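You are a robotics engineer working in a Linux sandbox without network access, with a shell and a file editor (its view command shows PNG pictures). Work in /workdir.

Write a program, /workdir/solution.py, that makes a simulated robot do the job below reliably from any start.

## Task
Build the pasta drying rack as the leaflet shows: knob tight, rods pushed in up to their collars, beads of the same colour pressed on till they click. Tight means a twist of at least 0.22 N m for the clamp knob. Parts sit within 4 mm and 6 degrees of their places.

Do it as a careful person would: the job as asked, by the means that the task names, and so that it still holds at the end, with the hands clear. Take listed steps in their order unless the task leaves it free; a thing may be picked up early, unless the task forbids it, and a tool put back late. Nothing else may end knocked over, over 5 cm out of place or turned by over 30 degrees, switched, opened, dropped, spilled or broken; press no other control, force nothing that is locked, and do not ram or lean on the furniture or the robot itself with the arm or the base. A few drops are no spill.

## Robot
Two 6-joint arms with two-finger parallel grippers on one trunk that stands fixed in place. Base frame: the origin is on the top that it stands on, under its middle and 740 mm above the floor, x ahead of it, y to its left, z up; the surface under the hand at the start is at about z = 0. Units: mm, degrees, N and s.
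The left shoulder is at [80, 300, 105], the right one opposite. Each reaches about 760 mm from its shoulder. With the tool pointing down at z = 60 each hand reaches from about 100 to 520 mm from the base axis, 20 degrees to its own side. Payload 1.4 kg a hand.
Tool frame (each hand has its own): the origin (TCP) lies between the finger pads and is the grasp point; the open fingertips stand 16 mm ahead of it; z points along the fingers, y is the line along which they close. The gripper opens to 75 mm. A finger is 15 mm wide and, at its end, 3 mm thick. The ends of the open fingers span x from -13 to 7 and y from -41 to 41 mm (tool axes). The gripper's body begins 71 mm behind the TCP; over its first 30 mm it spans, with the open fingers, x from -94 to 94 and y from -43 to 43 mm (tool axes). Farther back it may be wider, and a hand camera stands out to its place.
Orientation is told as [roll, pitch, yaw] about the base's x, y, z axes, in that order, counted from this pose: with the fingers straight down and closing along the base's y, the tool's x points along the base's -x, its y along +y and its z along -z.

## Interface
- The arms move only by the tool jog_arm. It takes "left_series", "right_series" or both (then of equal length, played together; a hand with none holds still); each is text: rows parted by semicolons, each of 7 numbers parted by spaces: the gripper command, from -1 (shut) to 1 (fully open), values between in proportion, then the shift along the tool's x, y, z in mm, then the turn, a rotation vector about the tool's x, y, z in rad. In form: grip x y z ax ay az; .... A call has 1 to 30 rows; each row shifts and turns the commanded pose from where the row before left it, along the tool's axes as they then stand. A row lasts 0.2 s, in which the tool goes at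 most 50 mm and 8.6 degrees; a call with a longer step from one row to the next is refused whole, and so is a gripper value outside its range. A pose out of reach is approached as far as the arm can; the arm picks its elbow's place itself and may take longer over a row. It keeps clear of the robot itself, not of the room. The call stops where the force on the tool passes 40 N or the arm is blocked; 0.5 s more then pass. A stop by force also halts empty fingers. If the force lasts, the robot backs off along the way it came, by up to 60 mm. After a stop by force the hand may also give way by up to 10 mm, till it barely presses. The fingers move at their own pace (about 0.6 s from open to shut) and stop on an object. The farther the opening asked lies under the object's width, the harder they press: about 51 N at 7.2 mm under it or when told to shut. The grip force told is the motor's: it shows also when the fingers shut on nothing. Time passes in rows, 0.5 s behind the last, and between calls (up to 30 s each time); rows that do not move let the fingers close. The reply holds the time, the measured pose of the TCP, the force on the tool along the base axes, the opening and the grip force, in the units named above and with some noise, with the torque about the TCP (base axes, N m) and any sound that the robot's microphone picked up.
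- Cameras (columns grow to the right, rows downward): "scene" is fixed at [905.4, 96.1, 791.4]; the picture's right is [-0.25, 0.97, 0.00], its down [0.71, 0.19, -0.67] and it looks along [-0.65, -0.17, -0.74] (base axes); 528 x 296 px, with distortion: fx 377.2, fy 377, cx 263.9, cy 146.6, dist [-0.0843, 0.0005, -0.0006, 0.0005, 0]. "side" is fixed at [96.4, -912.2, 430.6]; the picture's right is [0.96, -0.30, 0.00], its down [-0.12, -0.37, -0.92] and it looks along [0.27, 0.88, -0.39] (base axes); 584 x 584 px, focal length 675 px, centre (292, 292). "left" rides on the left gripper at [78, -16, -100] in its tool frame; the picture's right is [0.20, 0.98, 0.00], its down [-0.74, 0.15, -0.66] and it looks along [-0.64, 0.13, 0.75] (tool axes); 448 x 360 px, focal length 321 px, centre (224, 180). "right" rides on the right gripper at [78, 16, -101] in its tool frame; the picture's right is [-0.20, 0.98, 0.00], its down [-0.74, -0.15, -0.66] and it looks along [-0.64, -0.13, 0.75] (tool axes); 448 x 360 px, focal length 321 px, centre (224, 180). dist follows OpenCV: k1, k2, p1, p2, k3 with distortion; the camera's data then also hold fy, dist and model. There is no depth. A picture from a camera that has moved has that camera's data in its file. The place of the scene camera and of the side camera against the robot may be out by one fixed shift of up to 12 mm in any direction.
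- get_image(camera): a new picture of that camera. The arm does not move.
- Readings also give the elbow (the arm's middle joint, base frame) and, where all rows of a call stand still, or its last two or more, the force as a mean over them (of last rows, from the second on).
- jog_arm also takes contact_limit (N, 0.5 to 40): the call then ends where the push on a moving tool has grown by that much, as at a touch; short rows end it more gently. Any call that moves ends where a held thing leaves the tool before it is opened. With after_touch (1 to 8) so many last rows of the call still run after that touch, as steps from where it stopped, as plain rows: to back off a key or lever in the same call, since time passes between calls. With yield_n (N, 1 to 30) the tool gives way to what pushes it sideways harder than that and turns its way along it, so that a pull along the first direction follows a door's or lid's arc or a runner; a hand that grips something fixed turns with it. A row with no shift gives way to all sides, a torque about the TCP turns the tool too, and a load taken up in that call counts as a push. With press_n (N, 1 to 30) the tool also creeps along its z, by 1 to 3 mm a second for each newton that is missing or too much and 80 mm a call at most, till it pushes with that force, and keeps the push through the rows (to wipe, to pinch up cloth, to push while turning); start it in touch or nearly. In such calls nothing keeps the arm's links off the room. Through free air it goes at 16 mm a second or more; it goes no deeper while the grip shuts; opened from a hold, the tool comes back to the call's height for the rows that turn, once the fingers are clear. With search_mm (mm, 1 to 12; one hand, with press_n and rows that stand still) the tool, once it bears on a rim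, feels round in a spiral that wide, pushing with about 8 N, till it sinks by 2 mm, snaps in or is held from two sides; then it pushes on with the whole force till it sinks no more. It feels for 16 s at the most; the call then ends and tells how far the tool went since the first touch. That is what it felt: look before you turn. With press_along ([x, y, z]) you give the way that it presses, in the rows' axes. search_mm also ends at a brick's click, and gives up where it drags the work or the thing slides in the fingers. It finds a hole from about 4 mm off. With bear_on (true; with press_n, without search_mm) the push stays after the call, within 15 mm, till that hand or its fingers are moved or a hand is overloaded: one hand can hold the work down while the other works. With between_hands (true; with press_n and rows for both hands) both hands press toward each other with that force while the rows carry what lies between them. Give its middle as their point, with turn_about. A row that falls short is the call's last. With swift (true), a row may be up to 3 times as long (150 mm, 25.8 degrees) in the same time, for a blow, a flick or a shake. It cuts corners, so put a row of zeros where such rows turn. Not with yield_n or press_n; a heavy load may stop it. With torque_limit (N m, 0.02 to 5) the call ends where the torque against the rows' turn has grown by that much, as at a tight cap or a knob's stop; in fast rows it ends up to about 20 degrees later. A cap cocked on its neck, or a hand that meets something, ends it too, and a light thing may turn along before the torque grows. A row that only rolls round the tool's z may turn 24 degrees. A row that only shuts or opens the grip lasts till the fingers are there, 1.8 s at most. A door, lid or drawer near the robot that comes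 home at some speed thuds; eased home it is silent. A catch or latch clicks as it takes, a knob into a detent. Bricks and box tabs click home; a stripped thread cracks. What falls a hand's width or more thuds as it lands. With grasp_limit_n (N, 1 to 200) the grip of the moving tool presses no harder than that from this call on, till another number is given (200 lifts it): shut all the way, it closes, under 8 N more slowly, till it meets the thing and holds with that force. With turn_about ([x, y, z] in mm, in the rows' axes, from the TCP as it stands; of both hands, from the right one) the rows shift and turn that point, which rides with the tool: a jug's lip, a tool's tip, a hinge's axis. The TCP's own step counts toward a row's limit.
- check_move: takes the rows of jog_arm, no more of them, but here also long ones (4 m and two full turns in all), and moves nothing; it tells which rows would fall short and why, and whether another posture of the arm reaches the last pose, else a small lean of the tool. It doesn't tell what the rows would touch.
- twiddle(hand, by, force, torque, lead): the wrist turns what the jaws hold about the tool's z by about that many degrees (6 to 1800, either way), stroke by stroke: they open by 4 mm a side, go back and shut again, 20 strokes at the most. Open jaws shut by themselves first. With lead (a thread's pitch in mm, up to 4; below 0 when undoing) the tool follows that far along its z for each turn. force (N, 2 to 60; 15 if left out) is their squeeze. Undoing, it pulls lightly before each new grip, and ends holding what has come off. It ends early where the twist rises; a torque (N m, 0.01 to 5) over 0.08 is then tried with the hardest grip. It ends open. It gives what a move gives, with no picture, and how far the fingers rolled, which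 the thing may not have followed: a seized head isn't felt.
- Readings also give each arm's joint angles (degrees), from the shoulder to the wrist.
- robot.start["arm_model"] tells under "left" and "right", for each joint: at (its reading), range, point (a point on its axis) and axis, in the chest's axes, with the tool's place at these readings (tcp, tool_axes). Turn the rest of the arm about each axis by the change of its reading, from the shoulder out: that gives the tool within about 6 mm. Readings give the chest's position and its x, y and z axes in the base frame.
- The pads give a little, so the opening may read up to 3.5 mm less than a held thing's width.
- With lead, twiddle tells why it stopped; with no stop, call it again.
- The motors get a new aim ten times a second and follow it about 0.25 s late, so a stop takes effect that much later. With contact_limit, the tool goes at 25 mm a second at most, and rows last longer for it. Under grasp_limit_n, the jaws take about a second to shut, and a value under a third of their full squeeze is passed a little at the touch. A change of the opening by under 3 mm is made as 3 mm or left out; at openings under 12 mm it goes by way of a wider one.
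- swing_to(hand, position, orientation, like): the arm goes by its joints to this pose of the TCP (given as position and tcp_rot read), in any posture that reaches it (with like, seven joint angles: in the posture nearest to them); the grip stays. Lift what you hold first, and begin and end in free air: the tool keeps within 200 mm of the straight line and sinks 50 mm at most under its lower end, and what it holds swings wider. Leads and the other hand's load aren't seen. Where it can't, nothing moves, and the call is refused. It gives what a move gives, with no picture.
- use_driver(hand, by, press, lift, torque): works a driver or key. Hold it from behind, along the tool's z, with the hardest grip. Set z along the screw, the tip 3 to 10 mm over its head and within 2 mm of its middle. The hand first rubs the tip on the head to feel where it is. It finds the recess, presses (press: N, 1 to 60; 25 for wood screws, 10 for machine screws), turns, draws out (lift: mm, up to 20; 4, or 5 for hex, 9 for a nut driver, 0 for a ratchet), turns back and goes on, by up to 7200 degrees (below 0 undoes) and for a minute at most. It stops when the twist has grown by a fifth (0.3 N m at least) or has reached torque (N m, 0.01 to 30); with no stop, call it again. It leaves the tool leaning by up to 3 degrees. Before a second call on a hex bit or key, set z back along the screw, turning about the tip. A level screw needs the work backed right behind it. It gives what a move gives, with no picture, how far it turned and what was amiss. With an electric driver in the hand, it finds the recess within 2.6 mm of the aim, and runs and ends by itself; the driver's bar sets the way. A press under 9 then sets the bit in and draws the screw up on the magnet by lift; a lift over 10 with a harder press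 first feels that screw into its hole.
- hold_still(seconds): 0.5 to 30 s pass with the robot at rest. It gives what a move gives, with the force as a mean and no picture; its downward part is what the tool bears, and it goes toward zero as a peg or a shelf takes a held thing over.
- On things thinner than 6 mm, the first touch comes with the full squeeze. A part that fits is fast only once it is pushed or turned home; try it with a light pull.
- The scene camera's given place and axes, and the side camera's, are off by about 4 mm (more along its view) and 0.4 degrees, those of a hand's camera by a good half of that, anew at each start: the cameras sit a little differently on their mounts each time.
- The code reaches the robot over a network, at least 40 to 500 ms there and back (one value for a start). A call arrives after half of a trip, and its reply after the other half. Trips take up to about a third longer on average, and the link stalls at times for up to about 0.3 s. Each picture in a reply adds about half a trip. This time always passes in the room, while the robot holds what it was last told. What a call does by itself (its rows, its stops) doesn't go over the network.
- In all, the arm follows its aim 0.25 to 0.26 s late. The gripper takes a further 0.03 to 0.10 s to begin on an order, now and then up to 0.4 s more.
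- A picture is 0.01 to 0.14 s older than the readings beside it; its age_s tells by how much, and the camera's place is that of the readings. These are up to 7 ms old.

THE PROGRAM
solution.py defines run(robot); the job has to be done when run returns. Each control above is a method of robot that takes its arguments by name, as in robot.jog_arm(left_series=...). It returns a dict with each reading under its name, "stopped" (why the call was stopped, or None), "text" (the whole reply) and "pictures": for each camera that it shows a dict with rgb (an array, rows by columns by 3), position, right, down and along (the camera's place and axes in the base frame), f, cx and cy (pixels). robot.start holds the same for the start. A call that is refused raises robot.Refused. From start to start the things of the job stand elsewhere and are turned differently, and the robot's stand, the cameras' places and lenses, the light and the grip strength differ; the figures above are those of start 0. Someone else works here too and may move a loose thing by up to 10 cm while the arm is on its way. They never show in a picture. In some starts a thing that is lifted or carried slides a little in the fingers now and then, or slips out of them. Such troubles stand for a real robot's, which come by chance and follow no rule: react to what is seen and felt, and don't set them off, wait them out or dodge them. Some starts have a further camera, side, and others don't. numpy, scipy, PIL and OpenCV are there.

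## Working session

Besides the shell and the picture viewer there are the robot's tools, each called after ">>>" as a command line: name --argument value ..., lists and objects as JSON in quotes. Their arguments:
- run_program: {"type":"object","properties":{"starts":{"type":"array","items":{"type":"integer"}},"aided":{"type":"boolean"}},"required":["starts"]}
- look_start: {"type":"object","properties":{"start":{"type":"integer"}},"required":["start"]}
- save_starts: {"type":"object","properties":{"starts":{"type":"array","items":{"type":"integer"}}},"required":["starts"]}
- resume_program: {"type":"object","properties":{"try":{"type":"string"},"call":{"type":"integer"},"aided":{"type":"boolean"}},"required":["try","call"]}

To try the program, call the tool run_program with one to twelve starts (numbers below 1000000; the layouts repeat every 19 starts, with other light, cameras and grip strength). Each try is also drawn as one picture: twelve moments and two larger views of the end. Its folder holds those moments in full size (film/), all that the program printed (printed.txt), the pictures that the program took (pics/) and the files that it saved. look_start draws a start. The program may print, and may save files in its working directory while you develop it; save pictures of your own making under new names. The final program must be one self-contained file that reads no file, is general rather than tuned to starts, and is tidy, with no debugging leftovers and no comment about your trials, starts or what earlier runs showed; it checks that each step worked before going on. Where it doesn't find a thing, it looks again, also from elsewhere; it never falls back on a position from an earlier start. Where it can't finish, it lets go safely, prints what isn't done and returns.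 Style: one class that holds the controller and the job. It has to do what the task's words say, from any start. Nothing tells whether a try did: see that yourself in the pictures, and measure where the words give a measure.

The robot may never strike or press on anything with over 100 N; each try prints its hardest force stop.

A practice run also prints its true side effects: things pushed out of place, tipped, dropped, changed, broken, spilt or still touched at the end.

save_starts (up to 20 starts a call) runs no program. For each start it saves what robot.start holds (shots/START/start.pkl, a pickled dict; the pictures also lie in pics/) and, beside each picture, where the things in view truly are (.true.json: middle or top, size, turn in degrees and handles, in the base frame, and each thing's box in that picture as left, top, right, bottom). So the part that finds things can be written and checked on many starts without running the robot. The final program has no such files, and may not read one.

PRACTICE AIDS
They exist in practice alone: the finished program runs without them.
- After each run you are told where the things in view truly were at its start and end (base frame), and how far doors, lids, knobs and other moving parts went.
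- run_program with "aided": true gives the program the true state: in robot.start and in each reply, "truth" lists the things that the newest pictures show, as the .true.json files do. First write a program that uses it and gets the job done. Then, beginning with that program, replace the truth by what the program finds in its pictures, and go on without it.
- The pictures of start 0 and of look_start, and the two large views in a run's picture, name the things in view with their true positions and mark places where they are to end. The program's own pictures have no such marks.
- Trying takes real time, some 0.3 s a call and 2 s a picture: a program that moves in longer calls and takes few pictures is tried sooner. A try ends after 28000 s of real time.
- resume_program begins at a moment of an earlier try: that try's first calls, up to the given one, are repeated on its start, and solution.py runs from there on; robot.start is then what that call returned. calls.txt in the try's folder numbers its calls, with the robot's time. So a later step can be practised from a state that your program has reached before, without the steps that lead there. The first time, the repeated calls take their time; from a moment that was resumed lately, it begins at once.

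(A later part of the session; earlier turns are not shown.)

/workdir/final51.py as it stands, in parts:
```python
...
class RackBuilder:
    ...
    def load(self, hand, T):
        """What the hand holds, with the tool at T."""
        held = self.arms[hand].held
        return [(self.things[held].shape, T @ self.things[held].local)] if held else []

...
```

View /workdir/runs/051_start190/film.png

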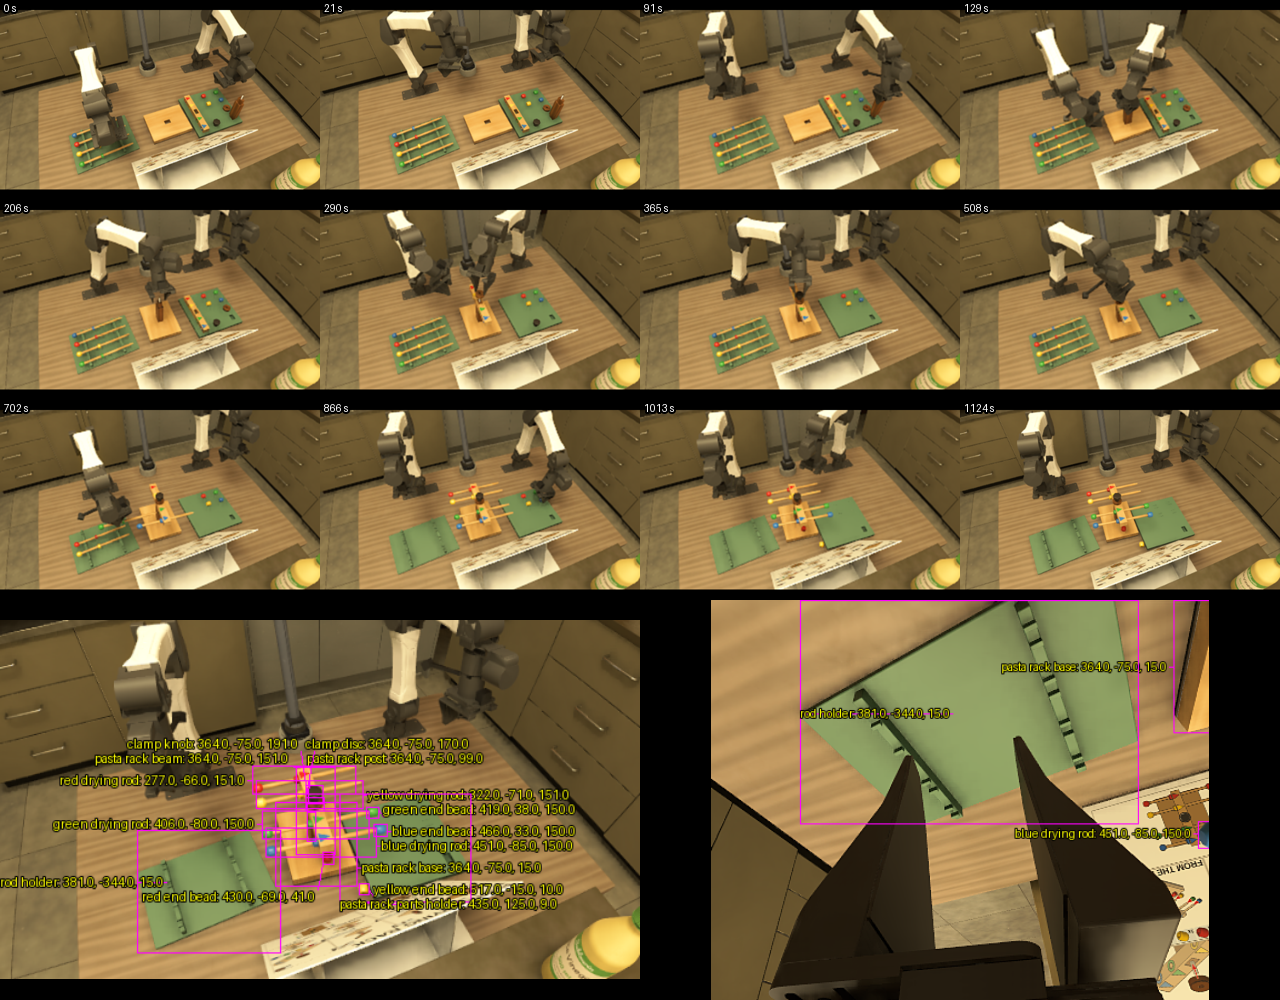

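View /workdir/runs/051_start163/film.png

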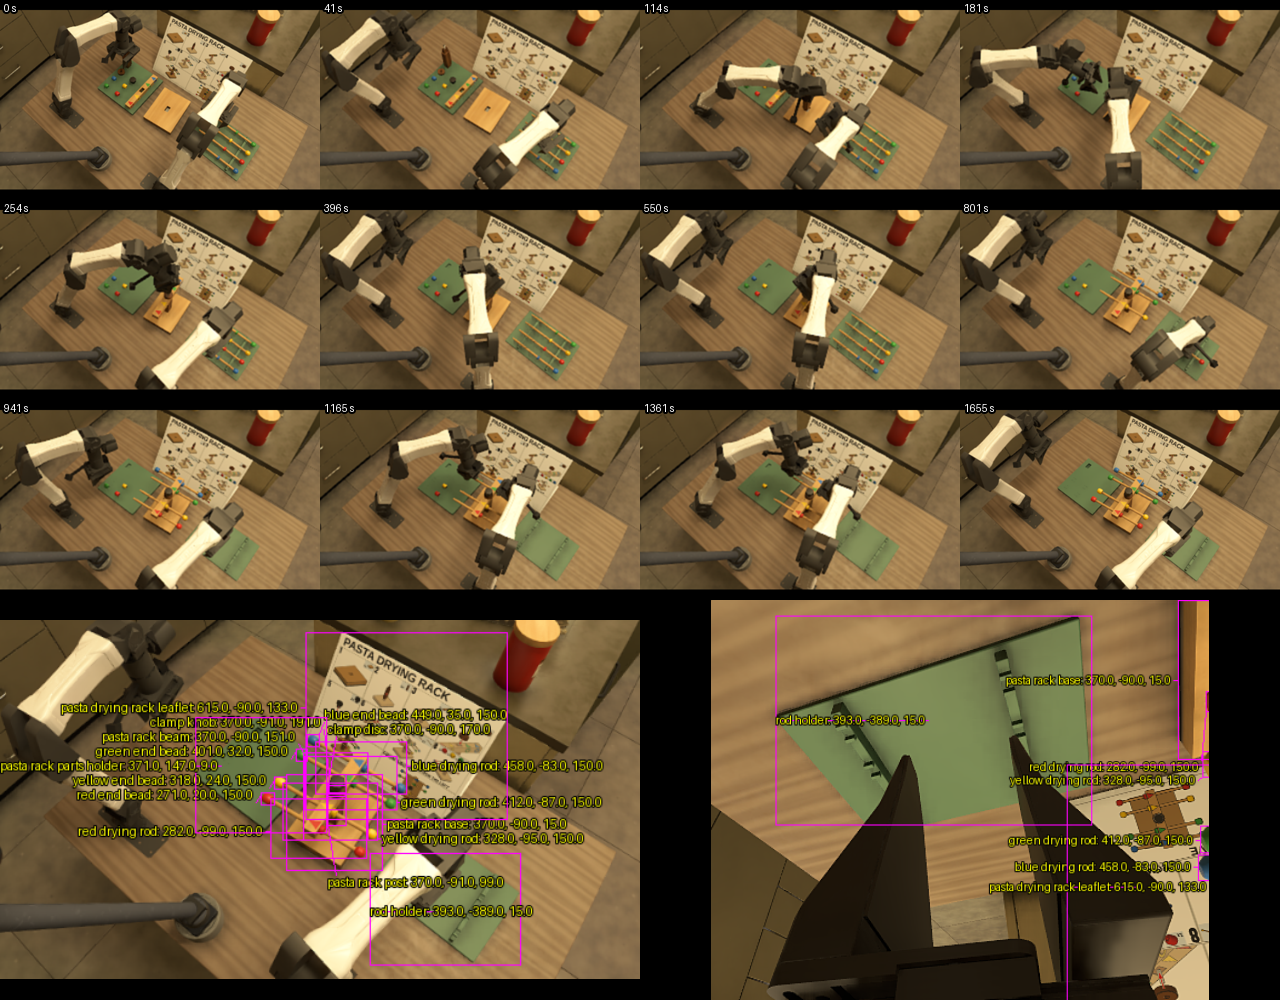

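```bash
cd /workdir && awk '$2>925{printf "%s:%s%s ", $1,$2,($4=="get_image"?"i":"")}' runs/051_start190/calls.txt; echo; python3 -c "
from PIL import Image, ImageDraw
import glob,os
F=sorted(glob.glob('runs/051_start190/pics/*.png'))[-20:]
W=Image.new('RGB',(360*5,290*4))
for i,k in enumerate(F):
    im=Image.open(k).convert('RGB').resize((360,290)); ImageDraw.Draw(im).text((5,5),os.path.basename(k),fill='yellow'); W.paste(im,(360*(i%5),290*(i//5)))
W.save('v/m190.png')"
```

```text
504:925.5 505:926.6 506:928.4 507:928.5i 508:931.7 509:934.7 510:938.6 511:938.7i 512:946.5 513:946.6i 514:950.4 515:951.1 516:952.0 517:953.0 518:953.1i 519:953.8i 520:956.5 521:956.6i 522:958.8i 523:960.8 524:962.0 525:964.0 526:964.1i 527:964.5i 528:965.9 529:967.4 530:968.8 531:970.2 532:971.8 533:974.6 534:975.5 535:976.5 536:978.6 537:980.0 538:980.1i 539:980.5i 540:981.6 541:982.6 542:984.6 543:988.8 544:989.6 545:991.9 546:992.0i 547:993.4 548:996.7 549:996.8i 550:999.5 551:999.6i 552:1003.0 553:1003.1i 554:1006.1 555:1006.2i 556:1008.9 557:1009.0i 558:1012.9 559:1013.0i 560:1016.6 561:1016.7i 562:1027.7 563:1035.1 564:1037.6 565:1041.6 566:1041.7i 567:1050.2 568:1053.5 569:1053.6i 570:1062.1 571:1066.9 572:1067.0i 573:1076.1 574:1080.6 575:1080.7i 576:1090.1 577:1092.8 578:1092.9i 579:1102.0 580:1103.9 581:1104.0i 582:1111.9 583:1112.9 584:1113.0i 585:1120.5 586:1123.6 
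```

View /workdir/v/m190.png

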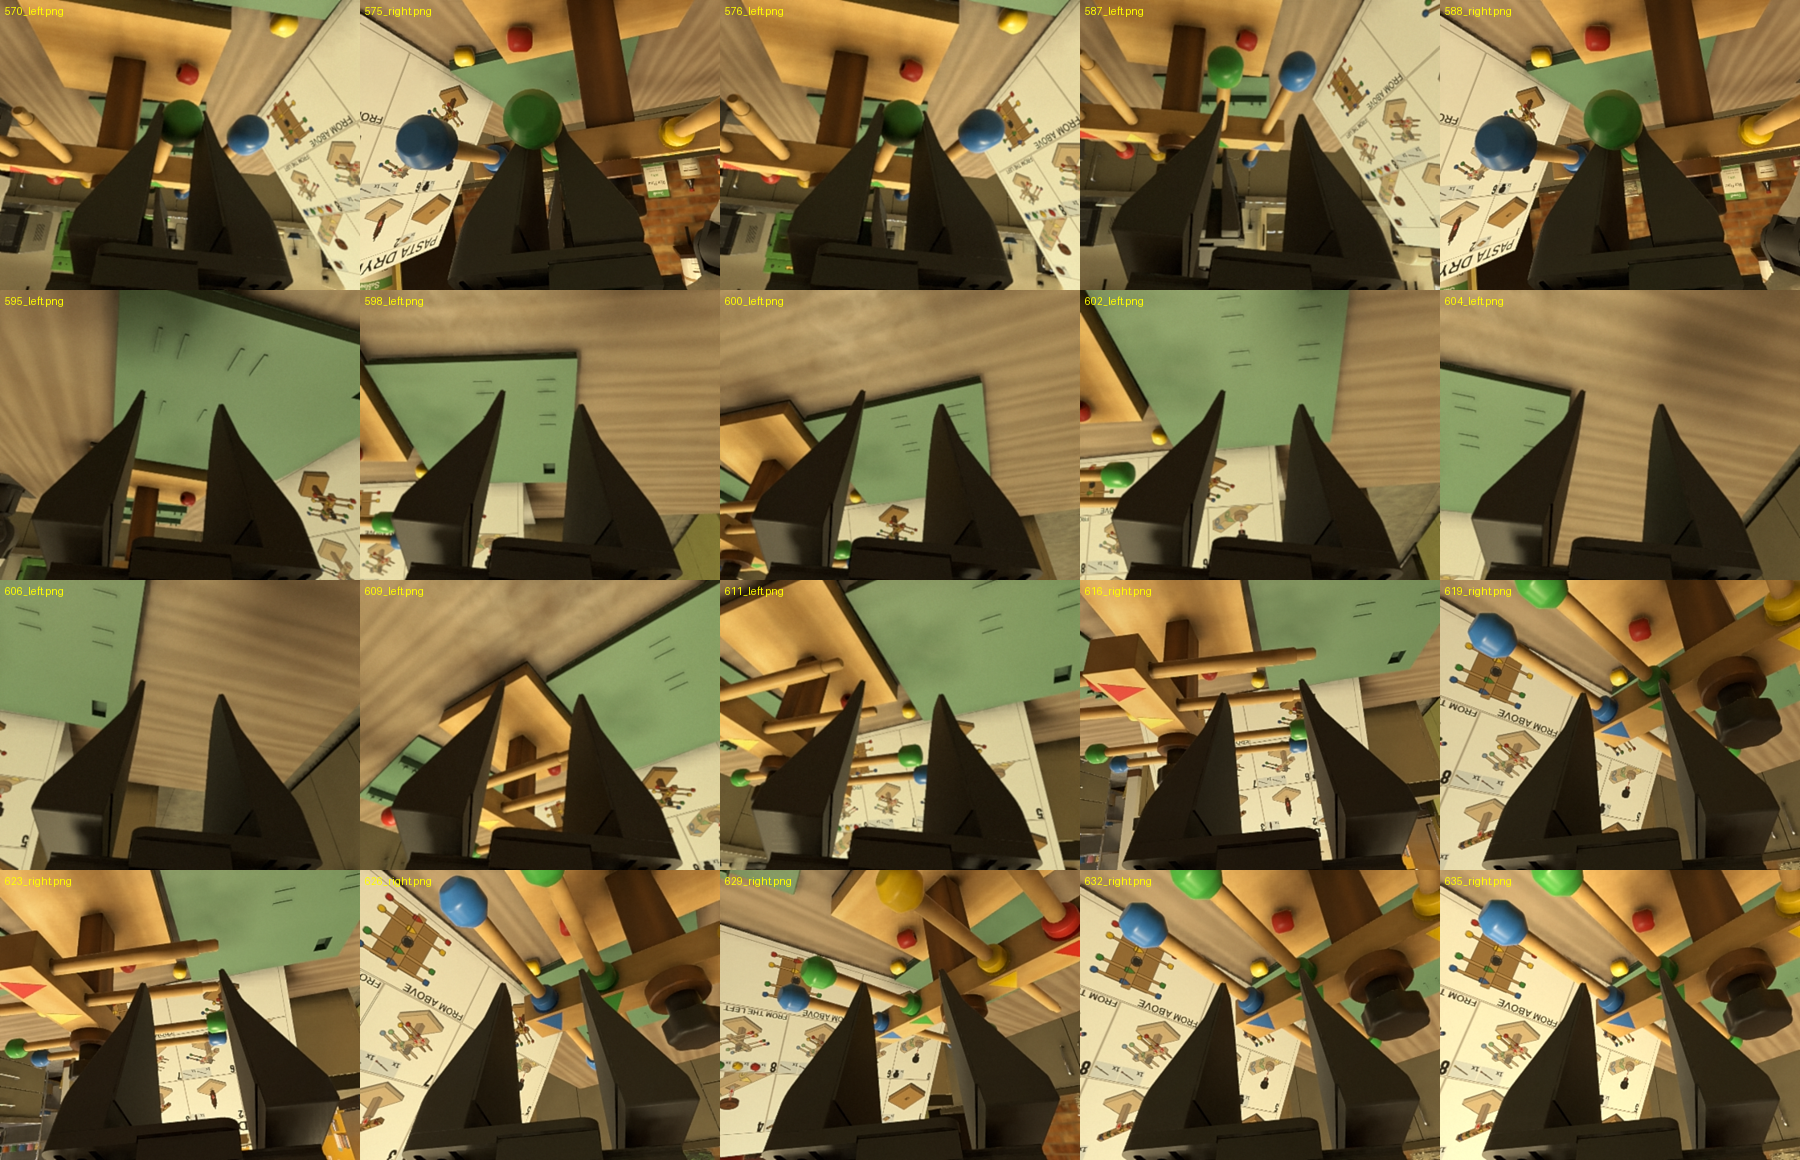

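```bash
cd /workdir && awk '$2>855 && $2<955{printf "%s:%s%s ", $1,$2,($4=="get_image"?"i":"")}' runs/051_start190/calls.txt; echo; python3 -c "
from PIL import Image, ImageDraw
import glob,os,json
F=sorted(glob.glob('runs/051_start190/pics/*.png'))[-35:-20]
W=Image.new('RGB',(360*5,290*3))
for i,k in enumerate(F):
    im=Image.open(k).convert('RGB').resize((360,290)); ImageDraw.Draw(im).text((5,5),os.path.basename(k),fill='yellow'); W.paste(im,(360*(i%5),290*(i//5))); print(os.path.basename(k),json.load(open(k[:-3]+'json'))['position'])
W.save('v/m190.png')"
```

```text
453:858.0 454:859.0 455:862.3 456:862.4i 457:864.5 458:864.6i 459:866.3 460:867.4 461:869.2 462:869.3i 463:872.4 464:873.9 465:877.7 466:877.8i 467:880.2 468:880.3i 469:882.1 470:882.9 471:883.7 472:884.6 473:885.6 474:885.7i 475:886.1i 476:888.1 477:888.2i 478:888.5i 479:890.3 480:892.3 481:892.4i 482:892.8i 483:894.2 484:895.6 485:897.0 486:898.4 487:900.1 488:903.3 489:904.1 490:905.1 491:907.1 492:908.6 493:908.7i 494:909.0i 495:910.1 496:911.1 497:913.2 498:917.6 499:918.5 500:921.4 501:921.5i 502:923.7 503:923.8i 504:925.5 505:926.6 506:928.4 507:928.5i 508:931.7 509:934.7 510:938.6 511:938.7i 512:946.5 513:946.6i 514:950.4 515:951.1 516:952.0 517:953.0 518:953.1i 519:953.8i 
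522_left.png [440.1, 200.3, 227.2]
524_right.png [423.7, -270.4, 176.4]
525_left.png [440.1, 177.4, 229.1]
528_right.png [423.7, -270.4, 176.5]
529_left.png [437.4, 158.0, 230.8]
540_left.png [448.7, 164.7, 271.1]
541_right.png [425.2, -266.3, 181.2]
549_left.png [285.8, 433.2, 128.6]
551_left.png [284.4, 415.2, 97.4]
555_left.png [288.2, 403.5, 104.3]
559_right.png [375.3, -298.2, 219.5]
561_right.png [366.4, -290.3, 189.6]
566_right.png [368.3, -277.5, 173.5]
567_left.png [400.7, 217.1, 210.3]
569_right.png [368.3, -277.5, 173.5]
```

View /workdir/v/m190.png

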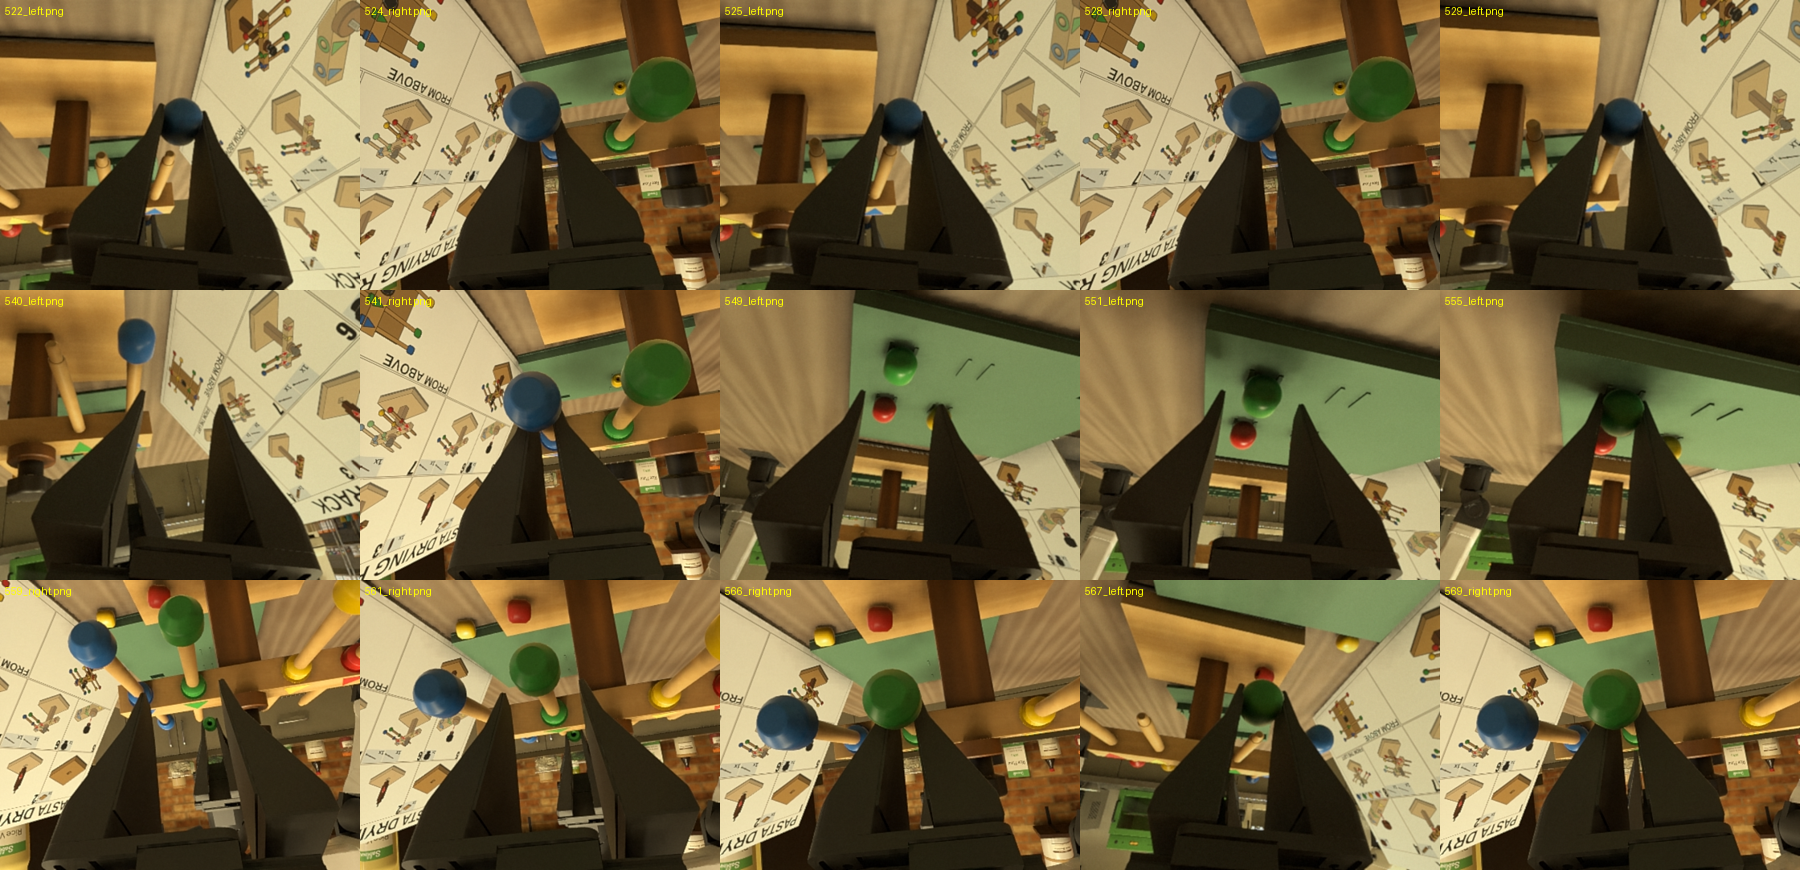

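```bash
cd /workdir && cmp solution.py runs/051_start192/solution.py && echo "unchanged since the last batch"; grep -nE "open\(|pickle|np\.load|imread|imwrite|truth|DEV|TODO|debug" solution.py; grep -n "^class \|^def run\|print(" solution.py; head -30 solution.py
```

```text
unchanged since the last batch
931:class RackBuilder:
2360:                print("Trouble:", error)
2372:            print("Not done:", ", ".join(step[0] for step in steps))
2378:def run(robot):
"""Builds the pasta drying rack: post, beam, disc, knob, four rods and four beads."""
import re
from functools import lru_cache
from itertools import compress, groupby, islice, product
from types import SimpleNamespace

import cv2
import numpy as np
from scipy.linalg import block_diag
from scipy.sparse.csgraph import dijkstra
from scipy.spatial import ConvexHull
from scipy.spatial.transform import Rotation

X, Y, Z = np.eye(3)
TOOL_DOWN = np.diag([-1.0, 1.0, -1.0])
PAINTS = ("any", "tray", "wood", "brown", "dark", "paper", "red", "yellow", "green", "blue")


def need(condition, complaint):
    """Ends the present attempt at a step unless the condition holds."""
    if not condition:
        raise RuntimeError(complaint)


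# ---------------------------------------------------------------- poses (4 x 4, mm)

def unit(v):
    v = np.asarray(v, float)
    return v / np.maximum(np.linalg.norm(v, axis=-1, keepdims=True), 1e-12)
```

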